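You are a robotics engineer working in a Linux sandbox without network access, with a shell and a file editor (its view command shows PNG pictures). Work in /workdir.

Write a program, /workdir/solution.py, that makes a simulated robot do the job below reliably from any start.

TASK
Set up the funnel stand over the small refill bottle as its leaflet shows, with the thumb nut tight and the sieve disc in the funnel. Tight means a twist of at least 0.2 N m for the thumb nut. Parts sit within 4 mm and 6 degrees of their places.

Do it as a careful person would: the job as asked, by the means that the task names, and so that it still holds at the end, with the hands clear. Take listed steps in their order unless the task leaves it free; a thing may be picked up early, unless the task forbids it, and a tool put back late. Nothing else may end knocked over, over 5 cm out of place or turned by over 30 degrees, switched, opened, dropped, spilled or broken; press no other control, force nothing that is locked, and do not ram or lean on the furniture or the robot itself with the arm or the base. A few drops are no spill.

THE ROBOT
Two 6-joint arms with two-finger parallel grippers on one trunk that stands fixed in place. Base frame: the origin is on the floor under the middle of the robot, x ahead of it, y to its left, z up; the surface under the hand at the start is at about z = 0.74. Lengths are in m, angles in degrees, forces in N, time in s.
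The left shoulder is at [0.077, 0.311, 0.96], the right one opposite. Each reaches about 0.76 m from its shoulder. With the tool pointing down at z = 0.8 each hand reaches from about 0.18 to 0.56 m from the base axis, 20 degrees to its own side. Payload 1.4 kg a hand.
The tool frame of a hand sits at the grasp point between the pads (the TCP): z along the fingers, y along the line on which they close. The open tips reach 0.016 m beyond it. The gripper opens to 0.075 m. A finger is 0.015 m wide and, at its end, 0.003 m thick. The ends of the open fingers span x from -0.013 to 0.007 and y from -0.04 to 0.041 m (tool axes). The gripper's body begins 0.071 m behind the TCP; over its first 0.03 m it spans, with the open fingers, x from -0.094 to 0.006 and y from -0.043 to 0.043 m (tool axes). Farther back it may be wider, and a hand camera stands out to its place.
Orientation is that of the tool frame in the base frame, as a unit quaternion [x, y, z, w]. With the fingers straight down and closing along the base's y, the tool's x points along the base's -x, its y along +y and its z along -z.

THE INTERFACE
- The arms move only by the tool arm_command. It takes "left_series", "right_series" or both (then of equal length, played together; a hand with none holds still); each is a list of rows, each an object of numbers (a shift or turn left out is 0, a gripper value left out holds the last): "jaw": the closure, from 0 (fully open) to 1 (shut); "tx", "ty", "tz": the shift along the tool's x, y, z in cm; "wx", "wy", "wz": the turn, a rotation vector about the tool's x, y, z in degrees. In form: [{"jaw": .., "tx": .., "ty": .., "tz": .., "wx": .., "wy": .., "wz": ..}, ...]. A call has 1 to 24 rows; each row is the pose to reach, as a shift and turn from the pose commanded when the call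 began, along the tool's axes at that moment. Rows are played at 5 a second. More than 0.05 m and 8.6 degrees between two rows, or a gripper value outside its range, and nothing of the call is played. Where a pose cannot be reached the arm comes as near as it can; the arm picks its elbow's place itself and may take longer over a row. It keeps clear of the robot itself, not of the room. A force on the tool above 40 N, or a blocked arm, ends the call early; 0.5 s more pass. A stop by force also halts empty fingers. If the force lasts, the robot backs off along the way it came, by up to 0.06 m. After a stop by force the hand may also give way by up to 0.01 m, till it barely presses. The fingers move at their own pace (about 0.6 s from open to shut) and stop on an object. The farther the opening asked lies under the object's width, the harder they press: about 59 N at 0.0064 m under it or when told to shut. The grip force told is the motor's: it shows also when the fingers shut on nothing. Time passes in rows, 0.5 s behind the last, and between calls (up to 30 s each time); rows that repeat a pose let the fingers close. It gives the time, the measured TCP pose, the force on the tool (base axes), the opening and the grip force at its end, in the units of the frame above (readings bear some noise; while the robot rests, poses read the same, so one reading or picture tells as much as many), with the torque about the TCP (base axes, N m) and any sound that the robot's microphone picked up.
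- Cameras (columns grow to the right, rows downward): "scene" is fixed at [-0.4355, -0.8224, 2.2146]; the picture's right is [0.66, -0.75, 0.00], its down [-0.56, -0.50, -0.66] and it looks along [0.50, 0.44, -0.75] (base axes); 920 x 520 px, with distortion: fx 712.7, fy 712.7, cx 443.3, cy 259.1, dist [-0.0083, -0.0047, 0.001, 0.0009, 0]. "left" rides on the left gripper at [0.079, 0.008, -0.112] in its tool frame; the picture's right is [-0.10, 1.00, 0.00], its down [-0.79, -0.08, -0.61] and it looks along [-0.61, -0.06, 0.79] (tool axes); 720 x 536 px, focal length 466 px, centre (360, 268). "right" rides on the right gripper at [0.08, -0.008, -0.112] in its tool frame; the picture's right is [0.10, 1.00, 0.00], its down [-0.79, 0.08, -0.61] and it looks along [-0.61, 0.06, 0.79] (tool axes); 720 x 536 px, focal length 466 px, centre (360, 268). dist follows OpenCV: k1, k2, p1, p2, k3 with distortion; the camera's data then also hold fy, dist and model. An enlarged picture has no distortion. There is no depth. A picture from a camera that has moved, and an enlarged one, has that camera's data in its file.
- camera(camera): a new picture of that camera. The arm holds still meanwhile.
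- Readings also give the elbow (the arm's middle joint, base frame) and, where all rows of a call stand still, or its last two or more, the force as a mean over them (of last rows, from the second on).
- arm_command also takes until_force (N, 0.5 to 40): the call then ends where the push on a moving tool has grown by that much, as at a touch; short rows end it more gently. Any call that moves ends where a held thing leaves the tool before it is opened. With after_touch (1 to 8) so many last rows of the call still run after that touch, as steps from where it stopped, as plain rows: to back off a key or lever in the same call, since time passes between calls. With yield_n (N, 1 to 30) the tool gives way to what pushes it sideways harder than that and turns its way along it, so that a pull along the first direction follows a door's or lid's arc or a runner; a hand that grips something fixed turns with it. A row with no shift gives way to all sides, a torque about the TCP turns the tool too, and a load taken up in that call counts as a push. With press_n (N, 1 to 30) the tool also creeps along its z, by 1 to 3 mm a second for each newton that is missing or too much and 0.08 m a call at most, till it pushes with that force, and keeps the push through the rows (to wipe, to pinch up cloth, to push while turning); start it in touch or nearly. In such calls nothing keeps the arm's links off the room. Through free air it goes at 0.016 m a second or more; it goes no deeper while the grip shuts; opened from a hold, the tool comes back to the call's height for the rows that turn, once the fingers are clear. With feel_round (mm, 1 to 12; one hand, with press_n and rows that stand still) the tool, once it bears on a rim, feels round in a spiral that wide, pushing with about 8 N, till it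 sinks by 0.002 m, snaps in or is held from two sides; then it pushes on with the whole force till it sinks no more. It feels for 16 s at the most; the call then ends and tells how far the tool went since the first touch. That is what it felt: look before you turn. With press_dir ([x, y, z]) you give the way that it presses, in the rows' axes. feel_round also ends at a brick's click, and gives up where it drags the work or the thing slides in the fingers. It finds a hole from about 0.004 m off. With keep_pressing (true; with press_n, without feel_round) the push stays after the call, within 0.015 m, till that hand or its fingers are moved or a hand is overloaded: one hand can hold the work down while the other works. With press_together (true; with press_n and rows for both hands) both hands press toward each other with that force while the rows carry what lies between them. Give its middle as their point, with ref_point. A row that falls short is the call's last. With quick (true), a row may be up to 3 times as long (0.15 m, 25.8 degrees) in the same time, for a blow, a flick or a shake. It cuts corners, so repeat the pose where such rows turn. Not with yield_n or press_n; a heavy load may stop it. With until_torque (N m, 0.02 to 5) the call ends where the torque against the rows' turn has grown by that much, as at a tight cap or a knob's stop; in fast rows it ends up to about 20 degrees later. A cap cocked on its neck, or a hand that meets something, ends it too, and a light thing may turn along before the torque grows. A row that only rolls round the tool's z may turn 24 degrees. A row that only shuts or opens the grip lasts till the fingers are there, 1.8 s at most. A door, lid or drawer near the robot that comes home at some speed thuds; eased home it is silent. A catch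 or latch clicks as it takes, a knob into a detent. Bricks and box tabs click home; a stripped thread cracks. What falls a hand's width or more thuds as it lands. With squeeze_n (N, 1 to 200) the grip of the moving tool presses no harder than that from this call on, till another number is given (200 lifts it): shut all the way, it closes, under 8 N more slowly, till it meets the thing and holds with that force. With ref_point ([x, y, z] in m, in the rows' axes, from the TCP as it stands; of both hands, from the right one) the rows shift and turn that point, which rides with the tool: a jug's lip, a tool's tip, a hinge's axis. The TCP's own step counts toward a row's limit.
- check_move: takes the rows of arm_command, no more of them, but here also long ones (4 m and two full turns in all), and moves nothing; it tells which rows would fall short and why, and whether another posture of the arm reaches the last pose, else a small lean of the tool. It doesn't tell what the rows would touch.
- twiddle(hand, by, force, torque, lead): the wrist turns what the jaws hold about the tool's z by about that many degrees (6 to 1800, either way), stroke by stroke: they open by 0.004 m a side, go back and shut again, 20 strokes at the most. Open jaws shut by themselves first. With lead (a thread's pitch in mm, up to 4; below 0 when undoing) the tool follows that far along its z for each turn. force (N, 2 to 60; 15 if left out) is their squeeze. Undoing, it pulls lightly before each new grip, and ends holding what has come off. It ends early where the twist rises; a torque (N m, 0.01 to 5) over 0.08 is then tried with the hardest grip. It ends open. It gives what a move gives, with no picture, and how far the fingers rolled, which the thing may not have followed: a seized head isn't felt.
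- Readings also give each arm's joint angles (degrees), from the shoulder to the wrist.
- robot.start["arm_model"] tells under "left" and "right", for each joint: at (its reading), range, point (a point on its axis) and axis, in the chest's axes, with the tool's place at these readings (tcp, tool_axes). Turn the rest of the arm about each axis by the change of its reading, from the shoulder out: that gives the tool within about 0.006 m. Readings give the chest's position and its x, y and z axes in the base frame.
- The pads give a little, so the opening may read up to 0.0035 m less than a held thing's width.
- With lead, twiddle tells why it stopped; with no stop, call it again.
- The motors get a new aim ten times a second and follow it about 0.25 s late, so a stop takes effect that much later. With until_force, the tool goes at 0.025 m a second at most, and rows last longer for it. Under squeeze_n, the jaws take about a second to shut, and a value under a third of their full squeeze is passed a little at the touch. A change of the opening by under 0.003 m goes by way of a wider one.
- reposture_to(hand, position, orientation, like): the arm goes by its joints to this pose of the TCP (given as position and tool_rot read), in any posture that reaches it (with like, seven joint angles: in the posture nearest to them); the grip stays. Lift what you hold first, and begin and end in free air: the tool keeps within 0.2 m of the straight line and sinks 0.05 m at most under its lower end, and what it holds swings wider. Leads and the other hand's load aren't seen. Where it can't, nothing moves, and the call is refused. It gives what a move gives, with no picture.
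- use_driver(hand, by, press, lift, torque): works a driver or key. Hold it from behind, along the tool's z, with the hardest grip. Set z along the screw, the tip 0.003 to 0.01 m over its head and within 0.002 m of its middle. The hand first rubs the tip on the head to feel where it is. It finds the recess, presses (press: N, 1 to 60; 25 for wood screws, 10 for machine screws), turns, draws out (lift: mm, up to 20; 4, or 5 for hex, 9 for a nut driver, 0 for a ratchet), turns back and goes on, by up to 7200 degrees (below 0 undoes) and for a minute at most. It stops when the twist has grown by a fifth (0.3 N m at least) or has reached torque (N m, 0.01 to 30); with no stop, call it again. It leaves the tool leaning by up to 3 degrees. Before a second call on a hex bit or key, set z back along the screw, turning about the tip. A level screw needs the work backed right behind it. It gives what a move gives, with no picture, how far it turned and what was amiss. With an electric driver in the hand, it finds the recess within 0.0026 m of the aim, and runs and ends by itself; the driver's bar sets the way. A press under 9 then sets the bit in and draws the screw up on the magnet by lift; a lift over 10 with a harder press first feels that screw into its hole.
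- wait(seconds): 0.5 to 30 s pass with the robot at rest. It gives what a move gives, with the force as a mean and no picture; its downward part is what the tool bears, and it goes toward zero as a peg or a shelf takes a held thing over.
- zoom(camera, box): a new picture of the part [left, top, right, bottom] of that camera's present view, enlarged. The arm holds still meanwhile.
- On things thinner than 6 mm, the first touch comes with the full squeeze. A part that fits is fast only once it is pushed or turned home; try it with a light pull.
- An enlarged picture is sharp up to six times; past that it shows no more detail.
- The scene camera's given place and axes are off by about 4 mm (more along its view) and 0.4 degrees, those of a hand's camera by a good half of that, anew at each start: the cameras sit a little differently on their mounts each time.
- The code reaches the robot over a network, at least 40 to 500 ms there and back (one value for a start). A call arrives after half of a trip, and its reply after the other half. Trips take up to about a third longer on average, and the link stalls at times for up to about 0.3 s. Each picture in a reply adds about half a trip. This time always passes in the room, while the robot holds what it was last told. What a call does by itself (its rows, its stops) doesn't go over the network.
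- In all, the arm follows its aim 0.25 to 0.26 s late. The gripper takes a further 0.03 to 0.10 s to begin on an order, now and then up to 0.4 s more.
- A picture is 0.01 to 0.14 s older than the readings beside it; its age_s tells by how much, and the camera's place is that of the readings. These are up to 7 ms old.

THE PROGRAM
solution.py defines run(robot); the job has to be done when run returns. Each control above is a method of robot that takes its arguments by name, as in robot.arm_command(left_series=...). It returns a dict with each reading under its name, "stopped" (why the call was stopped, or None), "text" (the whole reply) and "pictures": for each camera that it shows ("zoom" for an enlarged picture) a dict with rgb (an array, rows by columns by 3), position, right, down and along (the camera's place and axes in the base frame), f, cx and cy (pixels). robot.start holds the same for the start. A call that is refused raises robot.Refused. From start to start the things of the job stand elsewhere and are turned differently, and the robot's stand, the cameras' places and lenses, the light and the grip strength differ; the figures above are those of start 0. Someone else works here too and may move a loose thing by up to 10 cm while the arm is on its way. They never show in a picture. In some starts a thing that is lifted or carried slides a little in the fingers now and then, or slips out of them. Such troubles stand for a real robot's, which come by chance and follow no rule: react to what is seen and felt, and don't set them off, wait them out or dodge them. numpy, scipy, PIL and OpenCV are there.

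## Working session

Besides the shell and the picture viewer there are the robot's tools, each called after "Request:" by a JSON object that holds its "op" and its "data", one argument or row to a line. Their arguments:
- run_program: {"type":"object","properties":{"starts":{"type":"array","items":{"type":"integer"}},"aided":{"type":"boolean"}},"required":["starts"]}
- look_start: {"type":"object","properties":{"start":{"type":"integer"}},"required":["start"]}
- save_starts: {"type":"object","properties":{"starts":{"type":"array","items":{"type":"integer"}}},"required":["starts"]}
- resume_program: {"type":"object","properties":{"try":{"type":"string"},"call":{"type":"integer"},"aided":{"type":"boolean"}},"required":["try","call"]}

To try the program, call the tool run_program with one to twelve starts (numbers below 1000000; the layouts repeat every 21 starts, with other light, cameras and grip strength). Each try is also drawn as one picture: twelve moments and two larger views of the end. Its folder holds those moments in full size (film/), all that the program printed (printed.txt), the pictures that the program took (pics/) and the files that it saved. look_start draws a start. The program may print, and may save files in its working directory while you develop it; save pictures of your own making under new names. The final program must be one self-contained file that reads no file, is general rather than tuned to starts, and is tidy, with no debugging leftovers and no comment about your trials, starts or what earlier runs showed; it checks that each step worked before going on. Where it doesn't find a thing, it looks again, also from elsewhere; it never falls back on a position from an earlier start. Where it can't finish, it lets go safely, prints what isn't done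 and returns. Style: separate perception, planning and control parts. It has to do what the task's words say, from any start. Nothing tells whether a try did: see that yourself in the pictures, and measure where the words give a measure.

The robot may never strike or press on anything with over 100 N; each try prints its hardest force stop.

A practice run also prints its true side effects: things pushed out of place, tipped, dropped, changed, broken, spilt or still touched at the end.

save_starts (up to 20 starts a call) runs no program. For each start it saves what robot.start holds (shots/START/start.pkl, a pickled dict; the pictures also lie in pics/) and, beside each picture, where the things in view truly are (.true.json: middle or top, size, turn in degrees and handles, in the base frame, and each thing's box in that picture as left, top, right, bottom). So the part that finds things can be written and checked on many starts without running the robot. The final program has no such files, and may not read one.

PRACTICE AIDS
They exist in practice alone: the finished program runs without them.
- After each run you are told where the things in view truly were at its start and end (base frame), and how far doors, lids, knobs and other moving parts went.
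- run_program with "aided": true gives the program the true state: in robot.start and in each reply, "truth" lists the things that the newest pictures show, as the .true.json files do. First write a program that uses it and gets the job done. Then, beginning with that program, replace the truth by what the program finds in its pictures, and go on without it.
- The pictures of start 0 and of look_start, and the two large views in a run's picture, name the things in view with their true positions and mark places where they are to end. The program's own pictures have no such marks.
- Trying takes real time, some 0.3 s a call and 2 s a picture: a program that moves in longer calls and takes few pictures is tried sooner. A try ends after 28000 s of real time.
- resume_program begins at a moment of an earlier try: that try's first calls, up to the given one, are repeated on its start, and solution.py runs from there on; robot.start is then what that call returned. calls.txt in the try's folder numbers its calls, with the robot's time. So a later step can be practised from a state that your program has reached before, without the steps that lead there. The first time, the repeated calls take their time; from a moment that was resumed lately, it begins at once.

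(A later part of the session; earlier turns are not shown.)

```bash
        return [self.berth(places[part]) for places in seats if part in places and places[part].receiver in ready]

    def whereabouts(self, part):
        """The berth that a loose part is in."""
        frame = self.loose[part]
        for berth in self.berths(part):
            offset = frame[:3, 3] - berth.frame[:3, 3]
            if norm(offset[:2]) < 0.02 and offset[2] > -0.01:
                return Berth(frame, replace(berth.seat, entry=max(0, berth.seat.entry - offset[2] / MM), stroke=0))
        return Berth(frame)

    def screens(self, *but):
        return [(part.shape, frame) for part, frame in self.things.items() if part not in but]

    def corrected(self, view):
        """Give a view the best known poses of its camera and of the hands."""
        view.frame = self.rig.true_camera(view.camera, view.told)
        view.screens = [(hand_shape(width), self.rig.true_tool(side, reading)) for side, reading, width in view.hands]
        return view

    def picture(self, camera, picture):
        view = View(camera, picture)
        view.hands = [(arm.side, arm.reading, arm.width) for arm in self.arms.values()]
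        return self.corrected(view)

    def view(self, camera):
        return self.picture(camera, self.robot.camera(camera=camera)["pictures"][camera])

    def zoom(self, camera, point, size):
        """An enlarged view of about size metres around a point; None if that is out of the picture."""
        whole = self.cameras[camera]
        whole.frame = (self.arms[camera].tool @ self.rig.lens(camera) if camera in SIDES
                       else self.rig.true_camera(camera, whole.told))
        middle = whole.pixels(point)
        if (middle < 0).any() or (middle > whole.size).any():
            return None
        half = whole.size * np.clip(size * whole.scale(point) / whole.size[1], 1 / 6, 1) / 2
        middle = np.clip(middle, half, whole.size - half)
        box = np.r_[middle - half, middle + half].astype(int).tolist()
        return self.picture(camera, self.robot.zoom(camera=camera, box=box)["pictures"]["zoom"])

    def sight_base(self, view):
        """Correct the readings by a view of the base. Returns whether the view shows it well."""
        guesses = [] if self.rig.base is None else [self.rig.base]
        frame = locate(BASE, [self.corrected(view)], [], guesses, ROUGHLY)
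        if frame is None:
            return False
        found = fit(BASE.shape, frame, [view], belief(10, 2))
        if found.score < 0.57 or found.share < 0.6 or not all(BASE.near(frame, known, 90, 15) for known in guesses):
            return False
        self.rig.use_base(view, found)
        return True

    def find(self, part, views, prior=ON_TABLE):
        """Look for a thing in views. Returns whether they show it."""
        guesses = [berth.frame for berth in self.berths(part)] + ([self.loose[part]] if part in self.loose else [])
        frame = locate(part, views, self.screens(part), guesses, prior)
        if frame is not None:
            self.loose[part] = frame
        return frame is not None

    def review(self, view, point):
        """Bring up to date what lies around a point, since anything may have been moved."""
        for part, frame in list(self.loose.items()):
            if part is not LEAFLET and norm(frame[:2, 3] - point[:2]) < 0.25:
                screens = self.screens(part)
                found = fit(part.shape, frame, [view], ON_TABLE, screens, 0.012)
                if found.score > 0.6 and found.share > 0.25 and has_colour(part, found.frame, view, screens):
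                    continue
                if not self.find(part, [view]) and found.share > 0.7 and found.score < 0.4:
                    del self.loose[part]

    def examine(self, part, view):
        """Measure a loose part in a close view. It is forgotten if the view does not show it."""
        if part in HOLDER_SEATS and HOLDER in self.loose and self.whereabouts(part).seat.receiver is HOLDER:
            self.find(HOLDER, [view])
        if part in self.loose:
            self.find(part, [view])
            screens = self.screens(part)
            fits = [fit(part.shape, self.loose[part], [view], prior, screens, 0.01) for prior in (ON_TABLE, ANYHOW)]
            found = fits[int(fits[1].score > fits[0].score + 0.06)]
            del self.loose[part]
            if found.score > 0.52 and found.share > 0.2 and has_colour(part, found.frame, view, screens):
                sightings = [(found.frame, trust(part, view, found))]
                supports = [(berth.frame, belief([3, 3, 2], [1.5, 1.5, 5])) for berth in self.berths(part)]
                supports += [(nearest_rest(part, found.frame), belief([20, 20, 2], [0.7, 0.7, 20])), (found.frame, ANYHOW)]
                support = next(pair for pair in supports if discord(part, *pair, sightings) < 30)
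                self.loose[part] = fused(part, *support, sightings)[0]

    def check_load(self, arm):
        """Measure with a hand's own camera how its part sits in the fingers, where it may have slid or swung."""
        view, part, axes = self.view(arm.side), arm.load.part, arm.tool[:3, :3]
        pads, best = carry(arm.held, np.array(arm.load.grip.point) * MM), Fit(arm.held, np.zeros((6, 6)))
        for swing in (0, 10, -10, 20, -20, 32, -32):
            guess = pivoted(arm.held, pads, axes[:, 1] * swing * DEG)
            found = fit(part.shape, guess, [view], belief([5, 1, 5], [1.5, 5, 1.5], axes), self.screens(), 0.015)
            if found.score > best.score + 0.06:
                best = found
            if best.score > 0.68:
                break
        if best.score > 0.52:
            frame = fused(part, arm.held, belief([2, 0.7, 2], [1, 2, 1], axes), [(best.frame, trust(part, view, best))])[0]
            arm.load.frame = inv(arm.tool) @ frame
        return view

    def gauge(self, part, expected, receiver, views, prior=belief(4, 2)):
        """Where a part is in relation to the one that receives it, and the largest uncertainty of its place.

        Both are fitted in the same views, so that the cameras' errors cancel.
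        """
        home, sightings = self.things[receiver], []
        for view in filter(None, views):
            reach = 0.016 if view.camera == "scene" else 0.008
            anchor = fit(receiver.shape, home, [view], belief(4, 0.5),
                         self.screens(receiver, part) + [(part.shape, expected)], reach)
            drift = receiver.nearest(anchor.frame, home) @ inv(home)
            screens = [(shape, drift @ frame) for shape, frame in self.screens(part)]
            found = fit(part.shape, drift @ expected, [view], prior, screens, 0.008)
            if min(anchor.score, found.score) > 0.48 and min(anchor.share, found.share) > 0.1:
                anchored = seen_at(trust(receiver, view, anchor), home[:3, 3] - expected[:3, 3]) + belief(4, 0.5)
                sightings.append((inv(drift) @ found.frame, loosened(trust(part, view, found), anchored)))
        frame, information = fused(part, expected, prior, sightings)
        return frame, np.sqrt(np.linalg.eigvalsh(inv(information)[:3, :3]).max()) if sightings else np.inf
E
python3 - <<'E'
p='/workdir/dev/src/10_geometry.py';s=open(p).read()
s=s.replace("import itertools\nfrom dataclasses import dataclass\n",'''"""Set up the funnel stand over the refill bottle, in the order of its leaflet.

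Perception fits the known shapes of the kit to the cameras' pictures. Planning chooses hands, holds,
routes and places to look from. Control moves the soft arms and seats the parts with a light touch.
The job at the end ties these together; it looks before each grasp and after each release.
"""
import itertools
from dataclasses import dataclass, replace
''')
open(p,'w').write(s)
E
cat > dev/src/52_looks.py <<'E'


# ======================================================================================
# Planning: places to look from
# ======================================================================================

LOOKING_TURNS = np.array([tool_turn(yaw * DEG, lean * DEG) @ turn(roll * DEG * X)
                          for yaw in range(-180, 180, 20) for lean in (-40, -20, 0, 20, 40, 60) for roll in (-25, 0, 25)])


def vantages(space, targets, distances):
    """Reachable tool poses that have one of the targets in the clear part of the picture, and their strain."""
    lens = space.rig.lens(space.side)
    offsets = lens[:3, 3] + np.multiply.outer(distances, lens[:3, :3] @ unit(Z - 0.29 * Y))
    places = np.reshape(targets, (-1, 1, 1, 3)) - np.einsum("rij,dj->dri", LOOKING_TURNS, offsets)
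    tools = pose(places, LOOKING_TURNS).reshape(-1, 4, 4)
    strain = space.strain(tools)
    return tools[strain < 2], strain[strain < 2]


def coverage(lenses, points):
    """How well each of many hand cameras would show each point: 0 to 1."""
    x, y, z = np.moveaxis(carry(inv(lenses), points), -1, 0)
    sight = lenses[:, None, :3, 3] - points
    distance = norm(sight, axis=-1)
    inside = (abs(x) < 0.68 * z) & (y > -0.5 * z) & (y < -0.06 * z)
    return inside * np.minimum(1, sight[..., 2] / distance / 0.7) * np.minimum(1, 0.5 / distance)


def in_sight(eyes, target, obstacles, spare=0.05):
    """Whether the lines from the eyes to the target are free, but for the last stretch."""
    lengths = norm(eyes - target, axis=-1)[:, None, None]
    points = target + unit(eyes - target)[:, None] * (spare + (lengths - spare) * np.linspace(0, 1, 24)[:, None])
    return np.min([obstacle.distance(points) for obstacle in obstacles], 0).min(-1) > 0.008


def searching_looks(spaces, focus, count):
    """Hands and tool poses that between them show the whole table, and first what is around the focus, if any."""
    sides, postures, tools, strains, shown = [], [], [], [], []
    for space in spaces:
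        targets = [[x, y * SIDES[space.side], TABLE] for x in (0.3, 0.5) for y in (0, 0.2, 0.42)]
        poses, strain = vantages(space, targets + ([] if focus is None else [[*focus[:2], TABLE]]), [0.36, 0.46])
        sides += [space.side] * len(poses)
        postures.extend(space.rig.joints(space.side, poses))
        shown.extend(coverage(poses @ space.rig.lens(space.side), WORK_AREA))
        tools.extend(poses)
        strains.extend(strain)
    sides, postures, shown, costs = np.array(sides), np.array(postures), np.array(shown), 10 * np.array(strains)
    wanted = np.ones(len(WORK_AREA))
    if focus is not None:
        wanted = 0.3 + 4 * np.exp(-(norm(WORK_AREA[:, :2] - focus[:2], axis=1) / 0.2) ** 2)
    looks = []
    for _ in range(min(count, len(tools))):
        best = (shown @ wanted - costs).argmax()
        looks.append((str(sides[best]), tools[best]))
        wanted = wanted * (1 - 0.85 * shown[best])
        costs = costs + 100 * (sides == sides[best]) * (effort(postures, postures[best]) < 0.15)
    return looks


def circling_looks(space, point, count):
    """Tool poses that look down on a point with the joints in ways that are as unlike as can be."""
    tools, strain = vantages(space, [point], [0.28, 0.36, 0.44])
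    tools = tools[(coverage(tools @ space.rig.lens(space.side), point[None])[:, 0] > 0.85) & (strain < 1)]
    postures, looks = space.rig.joints(space.side, tools), []
    novelty = 9 - effort(postures, RESTING_JOINTS[space.side])
    for _ in range(min(count, len(tools))):
        looks.append(tools[novelty.argmax()])
        novelty = np.minimum(novelty, norm((postures - postures[novelty.argmax()]) * [2, 1, 1, 1, 1, 0.6], axis=1))
    return looks


def watching_looks(space, tool, point, partner, blockers):
    """Tool poses, the best first, that see a point across the line of sight of the partner hand, and keep off it."""
    rig, side = space.rig, space.side
    room = Space(rig, side, space.obstacles + [Obstacle([drum(130, -60, 150)], pose(partner[:3, 3]))])
    tools, strain = vantages(room, [point], [0.3, 0.38, 0.46, 0.54, 0.62])
    sights = (tools @ rig.lens(side))[:, :3, 3] - point
    across = np.sin(angle_between(sights, (partner @ rig.lens(other(side)))[:3, 3] - point))
    costs = strain + 4 * (1 - across) + 4 * (unit(sights)[:, 2] - 0.45) ** 2 + norm(sights, axis=1)
    costs += 0.5 * effort(rig.joints(side, tools), rig.joints(side, tool))
    free = in_sight(sights + point, point, blockers + [Obstacle(HAND_BULK, partner)])
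    return tools[free][costs[free].argsort()]
E
python3 - <<'E'
p='/workdir/dev/src/50_planning.py';s=open(p).read()
a=s.index('def aimed(')
s=s[:a]+'''def obstacles_in(place, *but):
    return SURROUNDINGS + [Obstacle(part.bulk, frame) for part, frame in place.things.items() if part not in but]
'''
s=s.replace("# Planning: free space, routes and places to look from","# Planning: free space and routes")
s=s.replace('''def hand_balls(width):''','''# Where the tallest things may stand, for as long as they have not been found.
UNEXPLORED = [Obstacle([brick(1000, 1000, 0, 945, 1170), brick(500, 1000, 0, 1010, 1060)])]
RESTING_JOINTS = {side: np.array([25 * sign, -12, 98, 72, 0, 0]) * DEG for side, sign in SIDES.items()}


def hand_balls(width):''').replace("]\n\n\n# Where the tallest","]\n# Where the tallest")
open(p,'w').write(s)
E
cat > dev/src/65_contact.py <<'E'


# ======================================================================================
# Control: seating a held part. The arm is soft and feels no small forces, so contact shows by position.
# ======================================================================================

TIGHT = 0.4     # N m as read; the joints' friction is in it, so it is well over what is asked for


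def height_over(arm, frame):
    return gap(arm.held, frame)[2] / MM


def descend(arm, frame, heights):
    """Lower the held part to heights in mm over a pose, making up for sag on the way."""
    for height in heights:
        arm.line(shifted(frame, height * MM * Z) @ inv(arm.load.frame), 0.006)


def sink(arm, frame, floor, slack):
    """Let the held part down to floor mm over a pose, in small circles that widen where it catches.

    Returns whether it got there, or to within slack mm of it.
    """
    catches = 0
    while catches < 5:
        height, rows = height_over(arm, frame), np.arange(1, 21 if catches else 11)
        heights = np.maximum(height - 1.5 * rows, max(floor - 1, height - (2 if catches else 15)))
        radii = (0.8 + min(1.2 * catches, 3.6) if catches else 0.6) * np.sqrt(np.sin(np.pi * rows / len(rows)).clip(0))
        offsets = np.c_[radii * np.cos(1.3 * rows), radii * np.sin(1.3 * rows), heights] * MM
        if arm.carry(shifted(frame, offsets), push=-1.0 * Z):
            return False
        left = height_over(arm, frame) - floor
        catches = catches + 1 if height - floor - left < 1 else 0
        if left < 1 or (left < slack and catches > 1):
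            return True
    return False


def tilted_in(mouth, corner, tilt, inset, height):
    """The post's pose when it leans over a corner of its foot, with that corner inset and raised by so many mm."""
    swing = unit(np.cross(Z, corner)) * tilt * DEG
    return shifted(pivoted(mouth, mouth[:3, 3] + 0.008 * corner, swing), (height * Z - inset * corner) * MM)


def enter_by_corner(arm, mouth, corner):
    """Start the sharp-edged post into a square hole: low corner first, over into the hole's corner, then upright."""
    descend(arm, tilted_in(mouth, corner, 10, 3, 0), [16, 12, 8, 5, 2])
    arm.carry([tilted_in(mouth, corner, 10, 3, height) for height in (0, -1, -2, -2, -2)],
              push=np.outer([0.2, 0.4, 0.6, 0.8, 1], -Z))
    arm.carry([tilted_in(mouth, corner, 10, inset, -2) for inset in (2, 1, 0, 0, -0.3, 0, -0.3, 0)],
              push=np.outer([0, 0, 0, 0.25, 0.5, 0.8, 0.8, 0.8], corner) - Z)
    arm.carry([tilted_in(mouth, corner, tilt, 0, 0.4 * tilt - 6) for tilt in (9, 8, 7, 6, 5, 4, 3, 2, 1, 0, 0)],
              push=0.5 * corner - 1.2 * Z)


def screw_down(arm, frame, first, last):
    """Turn the nut down in strokes between two angles about its seat. Returns whether it came tight."""
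    height, angle, turned = height_over(arm, frame), gap(arm.held, frame)[5], 0

    def swing(end, step):
        angles = np.linspace(angle, end, int(abs(end - angle) / step) + 2)[1:]
        return list(shifted(frame, height * MM * Z) @ spin(angles))

    while turned < 10 * 2 * np.pi:
        stroke = swing(last, 7 * DEG)
        arm.carry(stroke + stroke[-1:] * 2, push=-1.0 * Z, until_torque=TIGHT)
        gained = angle - gap(arm.held, frame)[5]
        angle, turned, height = angle - gained, turned + max(gained, 10 * DEG), max(0, height - gained / 2 / np.pi)
        if arm.torque[2] > TIGHT:
            return True
        arm.carry(swing(angle, 1))
        arm.grip(0.038)
        stroke = swing(first, 8 * DEG)
        arm.carry(stroke)
        arm.settle(stroke[-1] @ inv(arm.load.frame), 1.5 * MM, 3)
        arm.grip(0)
        angle = first
    return False
E
cat > dev/src/70_handling.py <<'E'


# ======================================================================================
# Control: looking around, taking parts and putting them down
# ======================================================================================

class Handling:
    def __init__(self, robot):
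        self.rig = Rig(robot.start)
        self.arms = {side: Arm(robot, self.rig, side) for side in SIDES}
        self.place = Workplace(robot, self.rig, self.arms)
        self.unexplored = UNEXPLORED

    def space(self, arm, width=None, load=True, but=()):
        partner = self.arms[other(arm.side)]
        obstacles = obstacles_in(self.place, *but) + self.unexplored + arm_obstacles(self.rig, partner.side, partner.tool)
        return Space(self.rig, arm.side, obstacles, arm.width if width is None else width, arm.load if load else None)

    def go(self, arm, tool, width=None):
        """Take an arm through free air; the partner makes room if need be."""
        for _ in range(2):
            space = self.space(arm, max(arm.width, width or 0))
            for wanted in (0.03, 0.015, 0.006):
                route = space.route(arm.tool, tool, wanted)
                if route is not None:
                    return arm.travel(route, width)
            partner = self.arms[other(arm.side)]
            route = self.space(partner).route(partner.tool, self.resting(partner), 0.015)
            if route is not None and not partner.load:
                partner.travel(route)
        raise Setback(f"there is no free way for the {arm.side} arm")

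    def resting(self, arm):
        return self.rig.links(arm.side, RESTING_JOINTS[arm.side])[2]

    def rest(self, *arms):
        for arm in arms or self.arms.values():
            if norm(gap(self.resting(arm), arm.tool)[:3]) > 0.03:
                self.go(arm, self.resting(arm))

    def looks(self, plan):
        """Views from pairs of hand and tool pose, as far as these can be reached."""
        for side, tool in plan:
            self.rest(self.arms[other(side)])
            if self.space(self.arms[side]).route(self.arms[side].tool, tool, 0.015) is not None:
                self.go(self.arms[side], tool, 0)
                yield self.place.view(side)

    def survey(self):
        """Look over the table, correct the readings by the base, and find the things in what was seen."""
        self.rest()
        views = [self.place.view("scene")]
        plan = searching_looks([self.space(arm) for arm in self.arms.values()], None, 12)
        views += self.looks(sorted(plan[:6], key=lambda look: look[0]))
        sighted = [view for view in views if self.place.sight_base(view)]
        if not sighted and not any(self.place.sight_base(view) for view in self.looks(plan[6:])):
            raise Setback("the stand's base was not found")
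        for side in reversed(SIDES):
            self.rest(self.arms[other(side)])
            plan = circling_looks(self.space(self.arms[side]), self.rig.base[:3, 3] + 0.02 * Z, 7)
            good = 0
            for view in self.looks((side, tool) for tool in plan):
                views.append(view)
                good += self.place.sight_base(view)
                if good == 4:
                    break
            if good < 2:
                raise Setback(f"the {side} camera did not show the base well")
        views = [self.place.corrected(view) for view in views]
        for part in self.place.missing:
            self.place.find(part, views)
        self.rest()
        self.unexplored = []

    def search(self, focus):
        """Look for the missing things from above, from one place after the other."""
        self.rest()
        self.unexplored = UNEXPLORED
        try:
            views = [self.place.view("scene")]
            spaces = [self.space(arm) for arm in self.arms.values() if not arm.load]
            for view in self.looks(searching_looks(spaces, focus, 10)):
                views.append(view)
                for part in self.place.missing:
                    if not self.place.find(part, views) and len(views) > 3:
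                        self.place.find(part, views[-2:], ANYHOW)
                if not self.place.missing:
                    return
        finally:
            self.unexplored = []
        raise Setback("not found: " + ", ".join(part.name for part in self.place.missing))

    def watch(self, arm, point):
        """Bring a hand's camera to where it sees what the other hand does at a point."""
        space, partner = self.space(arm), self.arms[other(arm.side)]
        for tool in watching_looks(space, arm.tool, point, partner.tool, obstacles_in(self.place))[:5]:
            route = space.route(arm.tool, tool)
            if route is not None:
                return arm.travel(route)

    def side_views(self, arm, point):
        return [self.place.zoom(camera, point, 0.15) for camera in (other(arm.side), "scene")]

    def take(self, part, transfer):
        """Go to a part, see where it is now, grip it and lift it."""
        arm, grip, place = self.arms[transfer.side], transfer.grip, self.place
        self.rest(self.arms[other(arm.side)])
        self.go(arm, transfer.start @ transfer.hold @ BACK_OFF, grip.opening * MM)
        view = place.view(arm.side)
        place.examine(part, view)
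        place.review(view, transfer.start[:3, 3], part)
        if part not in place.loose or not part.near(place.loose[part], transfer.start, 20, 12):
            raise Setback(f"the {part.name} is not where it was")
        start = place.whereabouts(part)
        frame = part.nearest(start.frame, transfer.start)
        tool = frame @ transfer.hold
        if np.isinf(self.space(arm, but=[part]).strain(np.array([tool, tool @ pose(-0.03 * Z)]))).any():
            raise Setback(f"there is no room to grip the {part.name}")
        try:
            for back in (0.045, 0.022, 0):
                arm.line(tool @ pose(-back * Z), 0.01)
            arm.settle(tool)
            arm.grip(0, part.squeeze)
            if not -5 < arm.width / MM - grip.width < 2:
                raise Setback(f"the fingers did not close well on the {part.name}")
        except Setback:
            self.let_go(arm, grip)
            raise
        del place.loose[part]
        frame = inv(arm.tool) @ frame
        arm.load = Load(part, grip, shifted(frame, -Y * carry(frame, np.array(grip.point) * MM)[1]))
        arm.line(shifted(tool, start.hover * Z))
        place.check_load(arm)
        return arm

    def let_go(self, arm, grip):
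        """Take the strain off the hand, open it and draw it back."""
        arm.load = None
        arm.follow([arm.tool])
        arm.grip(grip.opening * MM)
        arm.line(arm.tool @ BACK_OFF)

    def hover(self, arm, berths):
        """Bring the held part over the easiest of the berths and measure where it is in relation to that."""
        part = arm.load.part
        for _ in range(4):
            berth = plan_putting(self.space(arm, arm.load.grip.opening * MM, False), arm.tool, arm.load, berths)
            if berth is None:
                raise Setback(f"the {part.name} cannot be put there as it is held")
            berths, above = [berth], shifted(berth.frame, berth.hover * Z)
            self.go(arm, above @ inv(arm.load.frame))
            arm.settle(above @ inv(arm.load.frame), 3 * MM, 2)
            point = above[:3, 3] - 0.005 * Z
            if berth.seat.receiver:
                self.watch(self.arms[other(arm.side)], point)
            view = self.place.check_load(arm)
            if berth.seat.receiver:
                frame = self.place.gauge(part, arm.held, berth.seat.receiver, [view, *self.side_views(arm, point)])[0]
                arm.load.frame = inv(arm.tool) @ frame
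            if part.near(arm.held, above, 12, 6):
                return berth
        raise Setback(f"the {part.name} keeps shifting in the fingers")

    def insert(self, arm, berth):
        """Lower the held part into a berth. Returns whether it went home."""
        part, entry = arm.load.part, berth.seat.entry
        if part is POST and entry:
            mouth = shifted(berth.frame, entry * MM * Z)
            enter_by_corner(arm, mouth, easiest_corner(self.space(arm, load=False), mouth, arm.load))
        else:
            descend(arm, berth.frame, entry + np.array([14, 10, 7, 4, 2]))
        if berth.seat.stroke:
            return sink(arm, berth.frame, 8, 3)
        return sink(arm, berth.frame, 0, np.clip(entry / 2, 2.2, 4) if entry else 8)

    def put(self, arm, berths):
        """Leave the held part in one of the berths, and see that it is there."""
        part, grip = arm.load.part, arm.load.grip
        for _ in range(3):
            berth = self.hover(arm, berths)
            if self.insert(arm, berth):
                break
            arm.follow([arm.tool])
            arm.line(shifted(berth.frame, berth.hover * Z) @ inv(arm.load.frame), 0.01)
        else:
            raise Setback(f"the {part.name} would not go into its place")
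        tight = True
        if berth.seat.stroke:
            self.rest(self.arms[other(arm.side)])
            tight = screw_down(arm, berth.frame, *stroke_ends(self.space(arm, 0.04, False), berth.frame, arm.load))
        self.place.loose[part] = berth.frame
        self.let_go(arm, grip)
        view = self.place.view(arm.side)
        if berth.seat is STAND_SEATS[part]:
            self.confirm(arm, part, berth, view, tight)
        else:
            self.place.examine(part, view)

    def confirm(self, arm, part, berth, view, tight):
        """Count a part as mounted if the cameras show it in its place on the stand."""
        point = berth.frame[:3, 3] + 0.01 * Z
        if berth.seat.stroke:
            self.watch(self.arms[other(arm.side)], point)
        frame, doubt = self.place.gauge(part, berth.frame, berth.seat.receiver, [view, *self.side_views(arm, point)], belief(3, 3))
        del self.place.loose[part]
        if np.isinf(doubt):
            raise Setback(f"the {part.name} does not show in its place")
        if not tight or not part.near(frame, berth.frame, 2.5 + doubt / MM, 9 if part is RING_ARM else 4):
            self.place.loose[part] = frame
            raise Setback(f"the {part.name} does not sit right")
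        self.place.mounted.append(part)
E
cat >> dev/src/55_transfers.py <<'E'


def easiest_corner(space, mouth, load):
    """The corner of a square hole over which the held post can best be leant."""
    corners = np.array([[1, 1, 0], [1, -1, 0], [-1, 1, 0], [-1, -1, 0]]) @ mouth[:3, :3].T
    frames = np.array([[tilted_in(mouth, corner, 10, 3, height) for height in (16, -2)] for corner in corners])
    outward = unit((mouth[:3, 3] - shoulder(space.side)) * [1, 1, 0])
    return corners[(space.strain(frames @ inv(load.frame)).max(1) - 0.1 * corners @ outward).argmin()]


def stroke_ends(space, frame, load):
    """How far the held nut can be turned back and on from a pose without strain."""
    ends = []
    for sign in (1, -1):
        angles = sign * np.arange(25, 61, 5) * DEG
        easy = np.cumprod(space.strain(frame @ spin(angles) @ inv(load.frame)) < space.strain(frame @ inv(load.frame)) + 0.5)
        ends.append(angles[max(0, easy.sum() - 1)])
    return ends


def tilted_in(mouth, corner, tilt, inset, height):
    """The post's pose when it leans over a corner of its foot, with that corner inset and raised by so many mm."""
    swing = unit(np.cross(Z, corner)) * tilt * DEG
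    return shifted(pivoted(mouth, mouth[:3, 3] + 0.008 * corner, swing), (height * Z - inset * corner) * MM)


def parking(place, part):
    """Berths off the stand where a part can be left: its seat in the holder, and places on the table."""
    return place.berths(part, [HOLDER_SEATS]), table_berths(part, obstacles_in(place))


def plan_move(place, part, goals, variety, *ignored):
    """The first transfer on a loose part's way to one of the goals; None if there is no way."""
    start, obstacles = place.whereabouts(part), obstacles_in(place, part, *ignored)
    transfer = plan_transfer(place.rig, part, start, goals, [], obstacles, variety)
    if transfer is None or transfer.cost > 2 + variety / 4:
        transfer = plan_transfer(place.rig, part, start, goals, sum(parking(place, part), []), obstacles, variety)
    return transfer


def plan_step(place, part, variety):
    """The part to move next and how, for this one to come on the stand: itself, or one that is in its way."""
    frame, goals = place.loose[part], place.berths(part, [STAND_SEATS])
    others = [thing for thing in place.loose if thing.grips and thing is not part]
    blockers = [thing for thing in others if lies_over(thing, place.loose[thing], part, frame)]
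    transfer = None if blockers else plan_move(place, part, goals, variety)
    if not blockers and (transfer is None or transfer.cost > 3.3 + variety):
        for thing in others:
            if min(norm(place.loose[thing][:2, 3] - end[:2, 3]) for end in (frame, goals[0].frame)) < 0.17:
                eased = plan_move(place, part, goals, variety, thing)
                if eased and (transfer is None or eased.cost < transfer.cost - 1):
                    blockers.append(thing)
    for thing in blockers:
        for berths in filter(None, parking(place, thing)):
            aside = plan_move(place, thing, berths, variety)
            if aside:
                return thing, aside
    if transfer is None:
        raise Setback(f"there is no way to take the {part.name}")
    return part, transfer
E
cat > dev/src/80_job.py <<'E'


# ======================================================================================
# The job
# ======================================================================================

MOST_MOVES = 45


class Job:
    def __init__(self, robot):
        self.handling = Handling(robot)
        self.place, self.arms = self.handling.place, self.handling.arms.values()
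        self.last_place, self.setbacks = None, 0

    @property
    def undone(self):
        return [part for part in STAND_SEATS if part not in self.place.mounted]

    def park_loads(self):
        for arm in self.arms:
            if arm.load:
                self.handling.put(arm, sum(parking(self.place, arm.load.part), []))

    def move(self):
        """Do the next thing that brings the job on."""
        if self.handling.unexplored:
            self.handling.survey()
        elif self.place.missing:
            self.handling.search(self.last_place)
        elif any(arm.load for arm in self.arms):
            self.park_loads()
        else:
            part, transfer = plan_step(self.place, self.undone[0], 0.4 * max(0, self.setbacks - 1))
            self.last_place = transfer.start[:3, 3]
            self.handling.put(self.handling.take(part, transfer), [transfer.berth])

    def do(self):
        for _ in range(MOST_MOVES):
            left = len(self.undone)
            if not left:
                return
            try:
                self.move()
            except Setback as setback:
                print(f"Setback: {setback}.")
                self.setbacks += 1
            if len(self.undone) < left:
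                self.setbacks = 0

    def withdraw(self):
        for step in (self.park_loads, self.handling.rest):
            try:
                step()
            except Setback as setback:
                print(f"Setback: {setback}.")


def run(robot):
    job = Job(robot)
    job.do()
    job.withdraw()
    if job.undone:
        print("Not in place: " + ", ".join(part.name for part in job.undone) + ".")
    else:
        print("The funnel stand is set up.")
E
python3 - <<'E'
p='/workdir/dev/src/65_contact.py';s=open(p).read()
a=s.index('def tilted_in');b=s.index('def enter_by_corner');s=s[:a]+s[b:];open(p,'w').write(s)
p='/workdir/dev/src/55_transfers.py';s=open(p).read()
s=s.replace('''def plan_transfer(rig, part, start, goals, layovers, obstacles):
    """The first leg of the easiest way from a berth to one of the goals, with up to two layovers; or None."""
''','''def plan_transfer(rig, part, start, goals, layovers, obstacles, variety):
    """The first leg of the easiest way from a berth to one of the goals, with up to two layovers; or None.

    Variety is a random cost on the holds, so that one that has failed is not chosen again and again.
    """
''').replace("        tables.append(strain + costs[:, None, None] / 2)\n","        costs += np.random.default_rng(int(100 * variety)).uniform(0, variety, len(costs))\n        tables.append(strain + costs[:, None, None] / 2)\n")
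open(p,'w').write(s)
p='/workdir/dev/src/40_workplace.py';s=open(p).read()
s=s.replace('''    def review(self, view, point):
        """Bring up to date what lies around a point, since anything may have been moved."""
        for part, frame in list(self.loose.items()):
            if part is not LEAFLET and''','''    def review(self, view, point, but):
        """Bring up to date what lies around a point, since anything may have been moved."""
        for part, frame in list(self.loose.items()):
            if part not in (LEAFLET, but) and''')
open(p,'w').write(s)
E
cat > dev/dbg.py <<'E'


# ---------------------------------------------------------------- development only
import pickle,time,json,os,traceback,builtins
np.set_printoptions(precision=1,suppress=True,linewidth=220)
U=np.array([1e3,1e3,1e3,1/DEG,1/DEG,1/DEG]);G={}
def log(*a):
    with open('log.txt','a') as f: builtins.print(f"[{G['r'].n} {G['r'].t:.0f}s]",*a,file=f)
def print(*a):
    log('PRINT',*a);builtins.print(f"[{G['r'].n}]",*a)
class Spy:
    def __init__(s,robot): s.r=robot;s.start=robot.start;s.Refused=robot.Refused;s.n=0;s.t=0;s.last=robot.start;s.truth={};s.seen={}
    def __getattr__(s,k):
        def f(**kw):
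            r=getattr(s.r,k)(**kw);s.n+=1;s.last=r;s.t=r.get('time',s.t)
            for t in r.get('truth',[]):
                key=t['name'].split()[-1];old=s.truth.get(key);s.truth[key]=t;s.seen[key]=s.n
                held=[a.load.part.name.split()[-1] for a in G['h'].arms.values() if a.load] if 'h' in G else []
                if old and key not in held and key not in G.get('busy',()) and norm(np.subtract(old['centre'],t['centre']))>.003: log('   MOVED',key,old['centre'],'->',t['centre'],'tilt',t['tilt'],'yaw',old['yaw'],t['yaw'])
            odd=[l for l in r['text'].split('\n') if l.strip() and not l.startswith(('left_','right_','chest','time')) and 'allow a turn' not in l]
            if odd and k in('arm_command','wait'): log('   TEXT',odd)
            return r
        return f
    def tr(s,p):
        n=p.name.split()[-1];t=s.truth.get(n);return f"T{'' if s.seen.get(n,0)>s.n-4 else '(old)'}:{t['centre']} y{t['yaw']} t{t['tilt']}" if t else ''
NPIC=[0]
def draw(view,items,tag='',screens=()):
    im=np.ascontiguousarray(view.rgb[:,:,::-1])
    for (sh,T),col in zip(items,[(0,255,0),(255,0,255),(255,255,0),(0,255,255)]*5):
        for p in Outline(sh,T,view,[s for s in list(screens)+items if s[0] is not sh]).pixels: cv2.circle(im,(int(p[0]*8),int(p[1]*8)),7,col,-1,cv2.LINE_AA,3)
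    NPIC[0]+=1;cv2.putText(im,f'{NPIC[0]} {tag}',(3,18),0,0.6,(0,0,255),2);cv2.imwrite(f'd{NPIC[0]:03d}.jpg',im);return f'd{NPIC[0]}'
FITS=[];_fit=fit
def fit(shape,guess,views,*a,**k):
    f=_fit(shape,guess,views,*a,**k);FITS.append((shape,views[0],f));del FITS[:-40];return f
def wrap(owner,name,before=None,after=None):
    old=owner[name] if isinstance(owner,dict) else getattr(owner,name)
    def new(*a,**k):
        st=before(*a,**k) if before else None;r=old(*a,**k)
        if after: after(st,r,*a,**k)
        return r
    owner.__setitem__(name,new) if isinstance(owner,dict) else setattr(owner,name,new)
def sf(f): return f'{f.score:.2f}/{f.share:.2f}'
def rel(p,T,ref):
    e=gap(p.nearest(T,ref),ref);R=ref[:3,:3];return np.r_[R.T@e[:3],R.T@e[3:]]*U
def a_exam(old,r,w,p,v):
    T=w.loose.get(p);fs=[f for sh,_,f in FITS[-2:]]
    log(' examine',p.name,*map(sf,fs),'NONE' if T is None else ('at',(T[:3,3]*1e3).round().tolist(),'tilt',round(angle_between(T[:3,2],Z)/DEG),'d',(gap(p.nearest(T,old),old)*U).round(1).tolist()),G['r'].tr(p),draw(v,[(p.shape,fs[0].frame if T is None else T)],'exam '+p.name,w.screens()))
wrap(Workplace,'examine',lambda w,p,v:w.loose.get(p),a_exam)
def a_rev(old,r,w,v,*a):
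    for p,T in old.items():
        if p not in w.loose: log('  review LOST',p.name,draw(v,[(p.shape,T)],'lost',w.screens()))
        elif not p.near(w.loose[p],T,8,6): log('  review moved',p.name,gap(p.nearest(w.loose[p],T),T)*U,G['r'].tr(p),draw(v,[(p.shape,w.loose[p])],'moved',w.screens()))
wrap(Workplace,'review',lambda w,*a:dict(w.loose),a_rev)
def b_load(w,a): FITS.clear();return a.load.frame
def a_load(old,v,w,a): log(' load',[sf(f) for _,_,f in FITS],gap(a.load.frame,old)*U,'w',round(a.width*1e3,1),draw(v,[(a.load.part.shape,a.held)],'load'))
wrap(Workplace,'check_load',b_load,a_load)
def a_gauge(_,r,w,p,exp,rec,views,*a):
    for (_,v,an),(_,_,f) in zip(FITS[::2],FITS[1::2]):
        home=w.things[rec];drift=rec.nearest(an.frame,home)@inv(home)
        log('    ',v.camera,sf(an),sf(f),rel(p,inv(drift)@f.frame,exp),draw(v,[(p.shape,f.frame),(rec.shape,an.frame)],v.camera+' '+p.name))
    log(' gauge',p.name,rel(p,r[0],exp),'sd %.1f'%(r[1]*1e3),G['r'].tr(p))
wrap(Workplace,'gauge',lambda *a:FITS.clear(),a_gauge)
def a_find(old,r,w,p,views,*a):
    if len(views)>1: log('  find',p.name,len(views),r and (w.loose[p][:3,3]*1e3).round(),r and round(angle_between(w.loose[p][:3,2],Z)/DEG),G['r'].tr(p))
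wrap(Workplace,'find',None,a_find)
wrap(Workplace,'sight_base',None,lambda _,r,w,v:log('  base',v.camera,r,sf(FITS[-1][2]) if FITS else ''))
def b_take(h,p,t):
    G['busy']=[p.name.split()[-1]];log('TAKE',p.name,t.side,p.grips.index(t.grip),'lean',round(np.arcsin(-(t.start@t.hold)[2,0])/DEG),'cost %.1f'%t.cost,'->',t.berth.seat.receiver.name if t.berth.seat.receiver else (t.berth.frame[:3,3].round(2),round(angle_between(t.berth.frame[:3,2],Z)/DEG)))
wrap(Handling,'take',b_take)
def a_carry(_,r,a,frames,**k):
    if 'berth' in G and a.load: log('     carry',len(frames),rel(a.load.part,a.held,G['berth'].frame),'M %.2f'%a.torque[2],'w %.1f'%(a.width*1e3),r or '')
wrap(Arm,'carry',None,a_carry)
wrap(globals(),'descend',None,lambda _,r,a,f,hs:log('     descended',rel(a.load.part,a.held,shifted(f,hs[-1]*MM*Z)),'lead',a.lead*U))
wrap(Handling,'insert',lambda h,a,b:G.update(berth=b),lambda _,r,*a:log(' insert',r))
wrap(globals(),'screw_down',lambda a,f,x,y:log(' screw',round(x/DEG),round(y/DEG)),lambda _,r,*a:log(' screwed',r))
def b_grip(a,w,*x):
    if w==0 and not a.load: G['pre']=a.tool
def a_grip(_,r,a,w,*x):
    if w==0 and not a.load: log(' grip w %.1f'%(a.width*1e3),'miss',G.get('miss'),'shift',gap(a.tool,G['pre'])*U)
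wrap(Arm,'grip',b_grip,a_grip)
wrap(Arm,'settle',None,lambda _,r,a,goal,*x:G.update(miss=(goal[:3,:3].T@-a.miss(goal)[:3]*1e3).round(1)))
PARTS={p.name:p for p in THINGS}
class Pk(pickle.Pickler):
    def persistent_id(s,o):
        if isinstance(o,Part): return 'P'+o.name
        if isinstance(o,Spy): return 'R'
        if isinstance(o,type) and globals().get(o.__name__) is o and o.__module__==Part.__module__: return 'C'+o.__name__
def save(job):
    cams=job.place.cameras;job.place.cameras=None
    with open(f"job{G['r'].n}.pkl",'wb') as f: Pk(f).dump((job.handling,{k:v for k,v in vars(job).items() if k not in('handling','place','arms')}))
    job.place.cameras=cams
def load(robot,path):
    class Un(pickle.Unpickler):
        def persistent_load(s,k): return robot if k=='R' else PARTS[k[1:]] if k[0]=='P' else globals()[k[1:]]
    return Un(open(path,'rb')).load()
def b_move(job):
    G['h']=job.handling;G['busy']=();log('MOVE cpu %.0f'%time.process_time());save(job)
wrap(Job,'move',b_move)
_run=run
def run(robot):
    G['r']=Spy(robot)
    try: _run(G['r'])
    except Exception: print(traceback.format_exc()[-700:])
    builtins.print('calls',G['r'].n,'time %.0f'%G['r'].t,'cpu %.0f'%time.process_time())
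E
dev/build.sh dev/dbg.py; python3 -m pyflakes dev/sol.py 2>&1 | head; cd dev; python3 -c "import sol"; wc -l sol.py
```

```text
python3.13: No module named pyflakes
1947 sol.py
```

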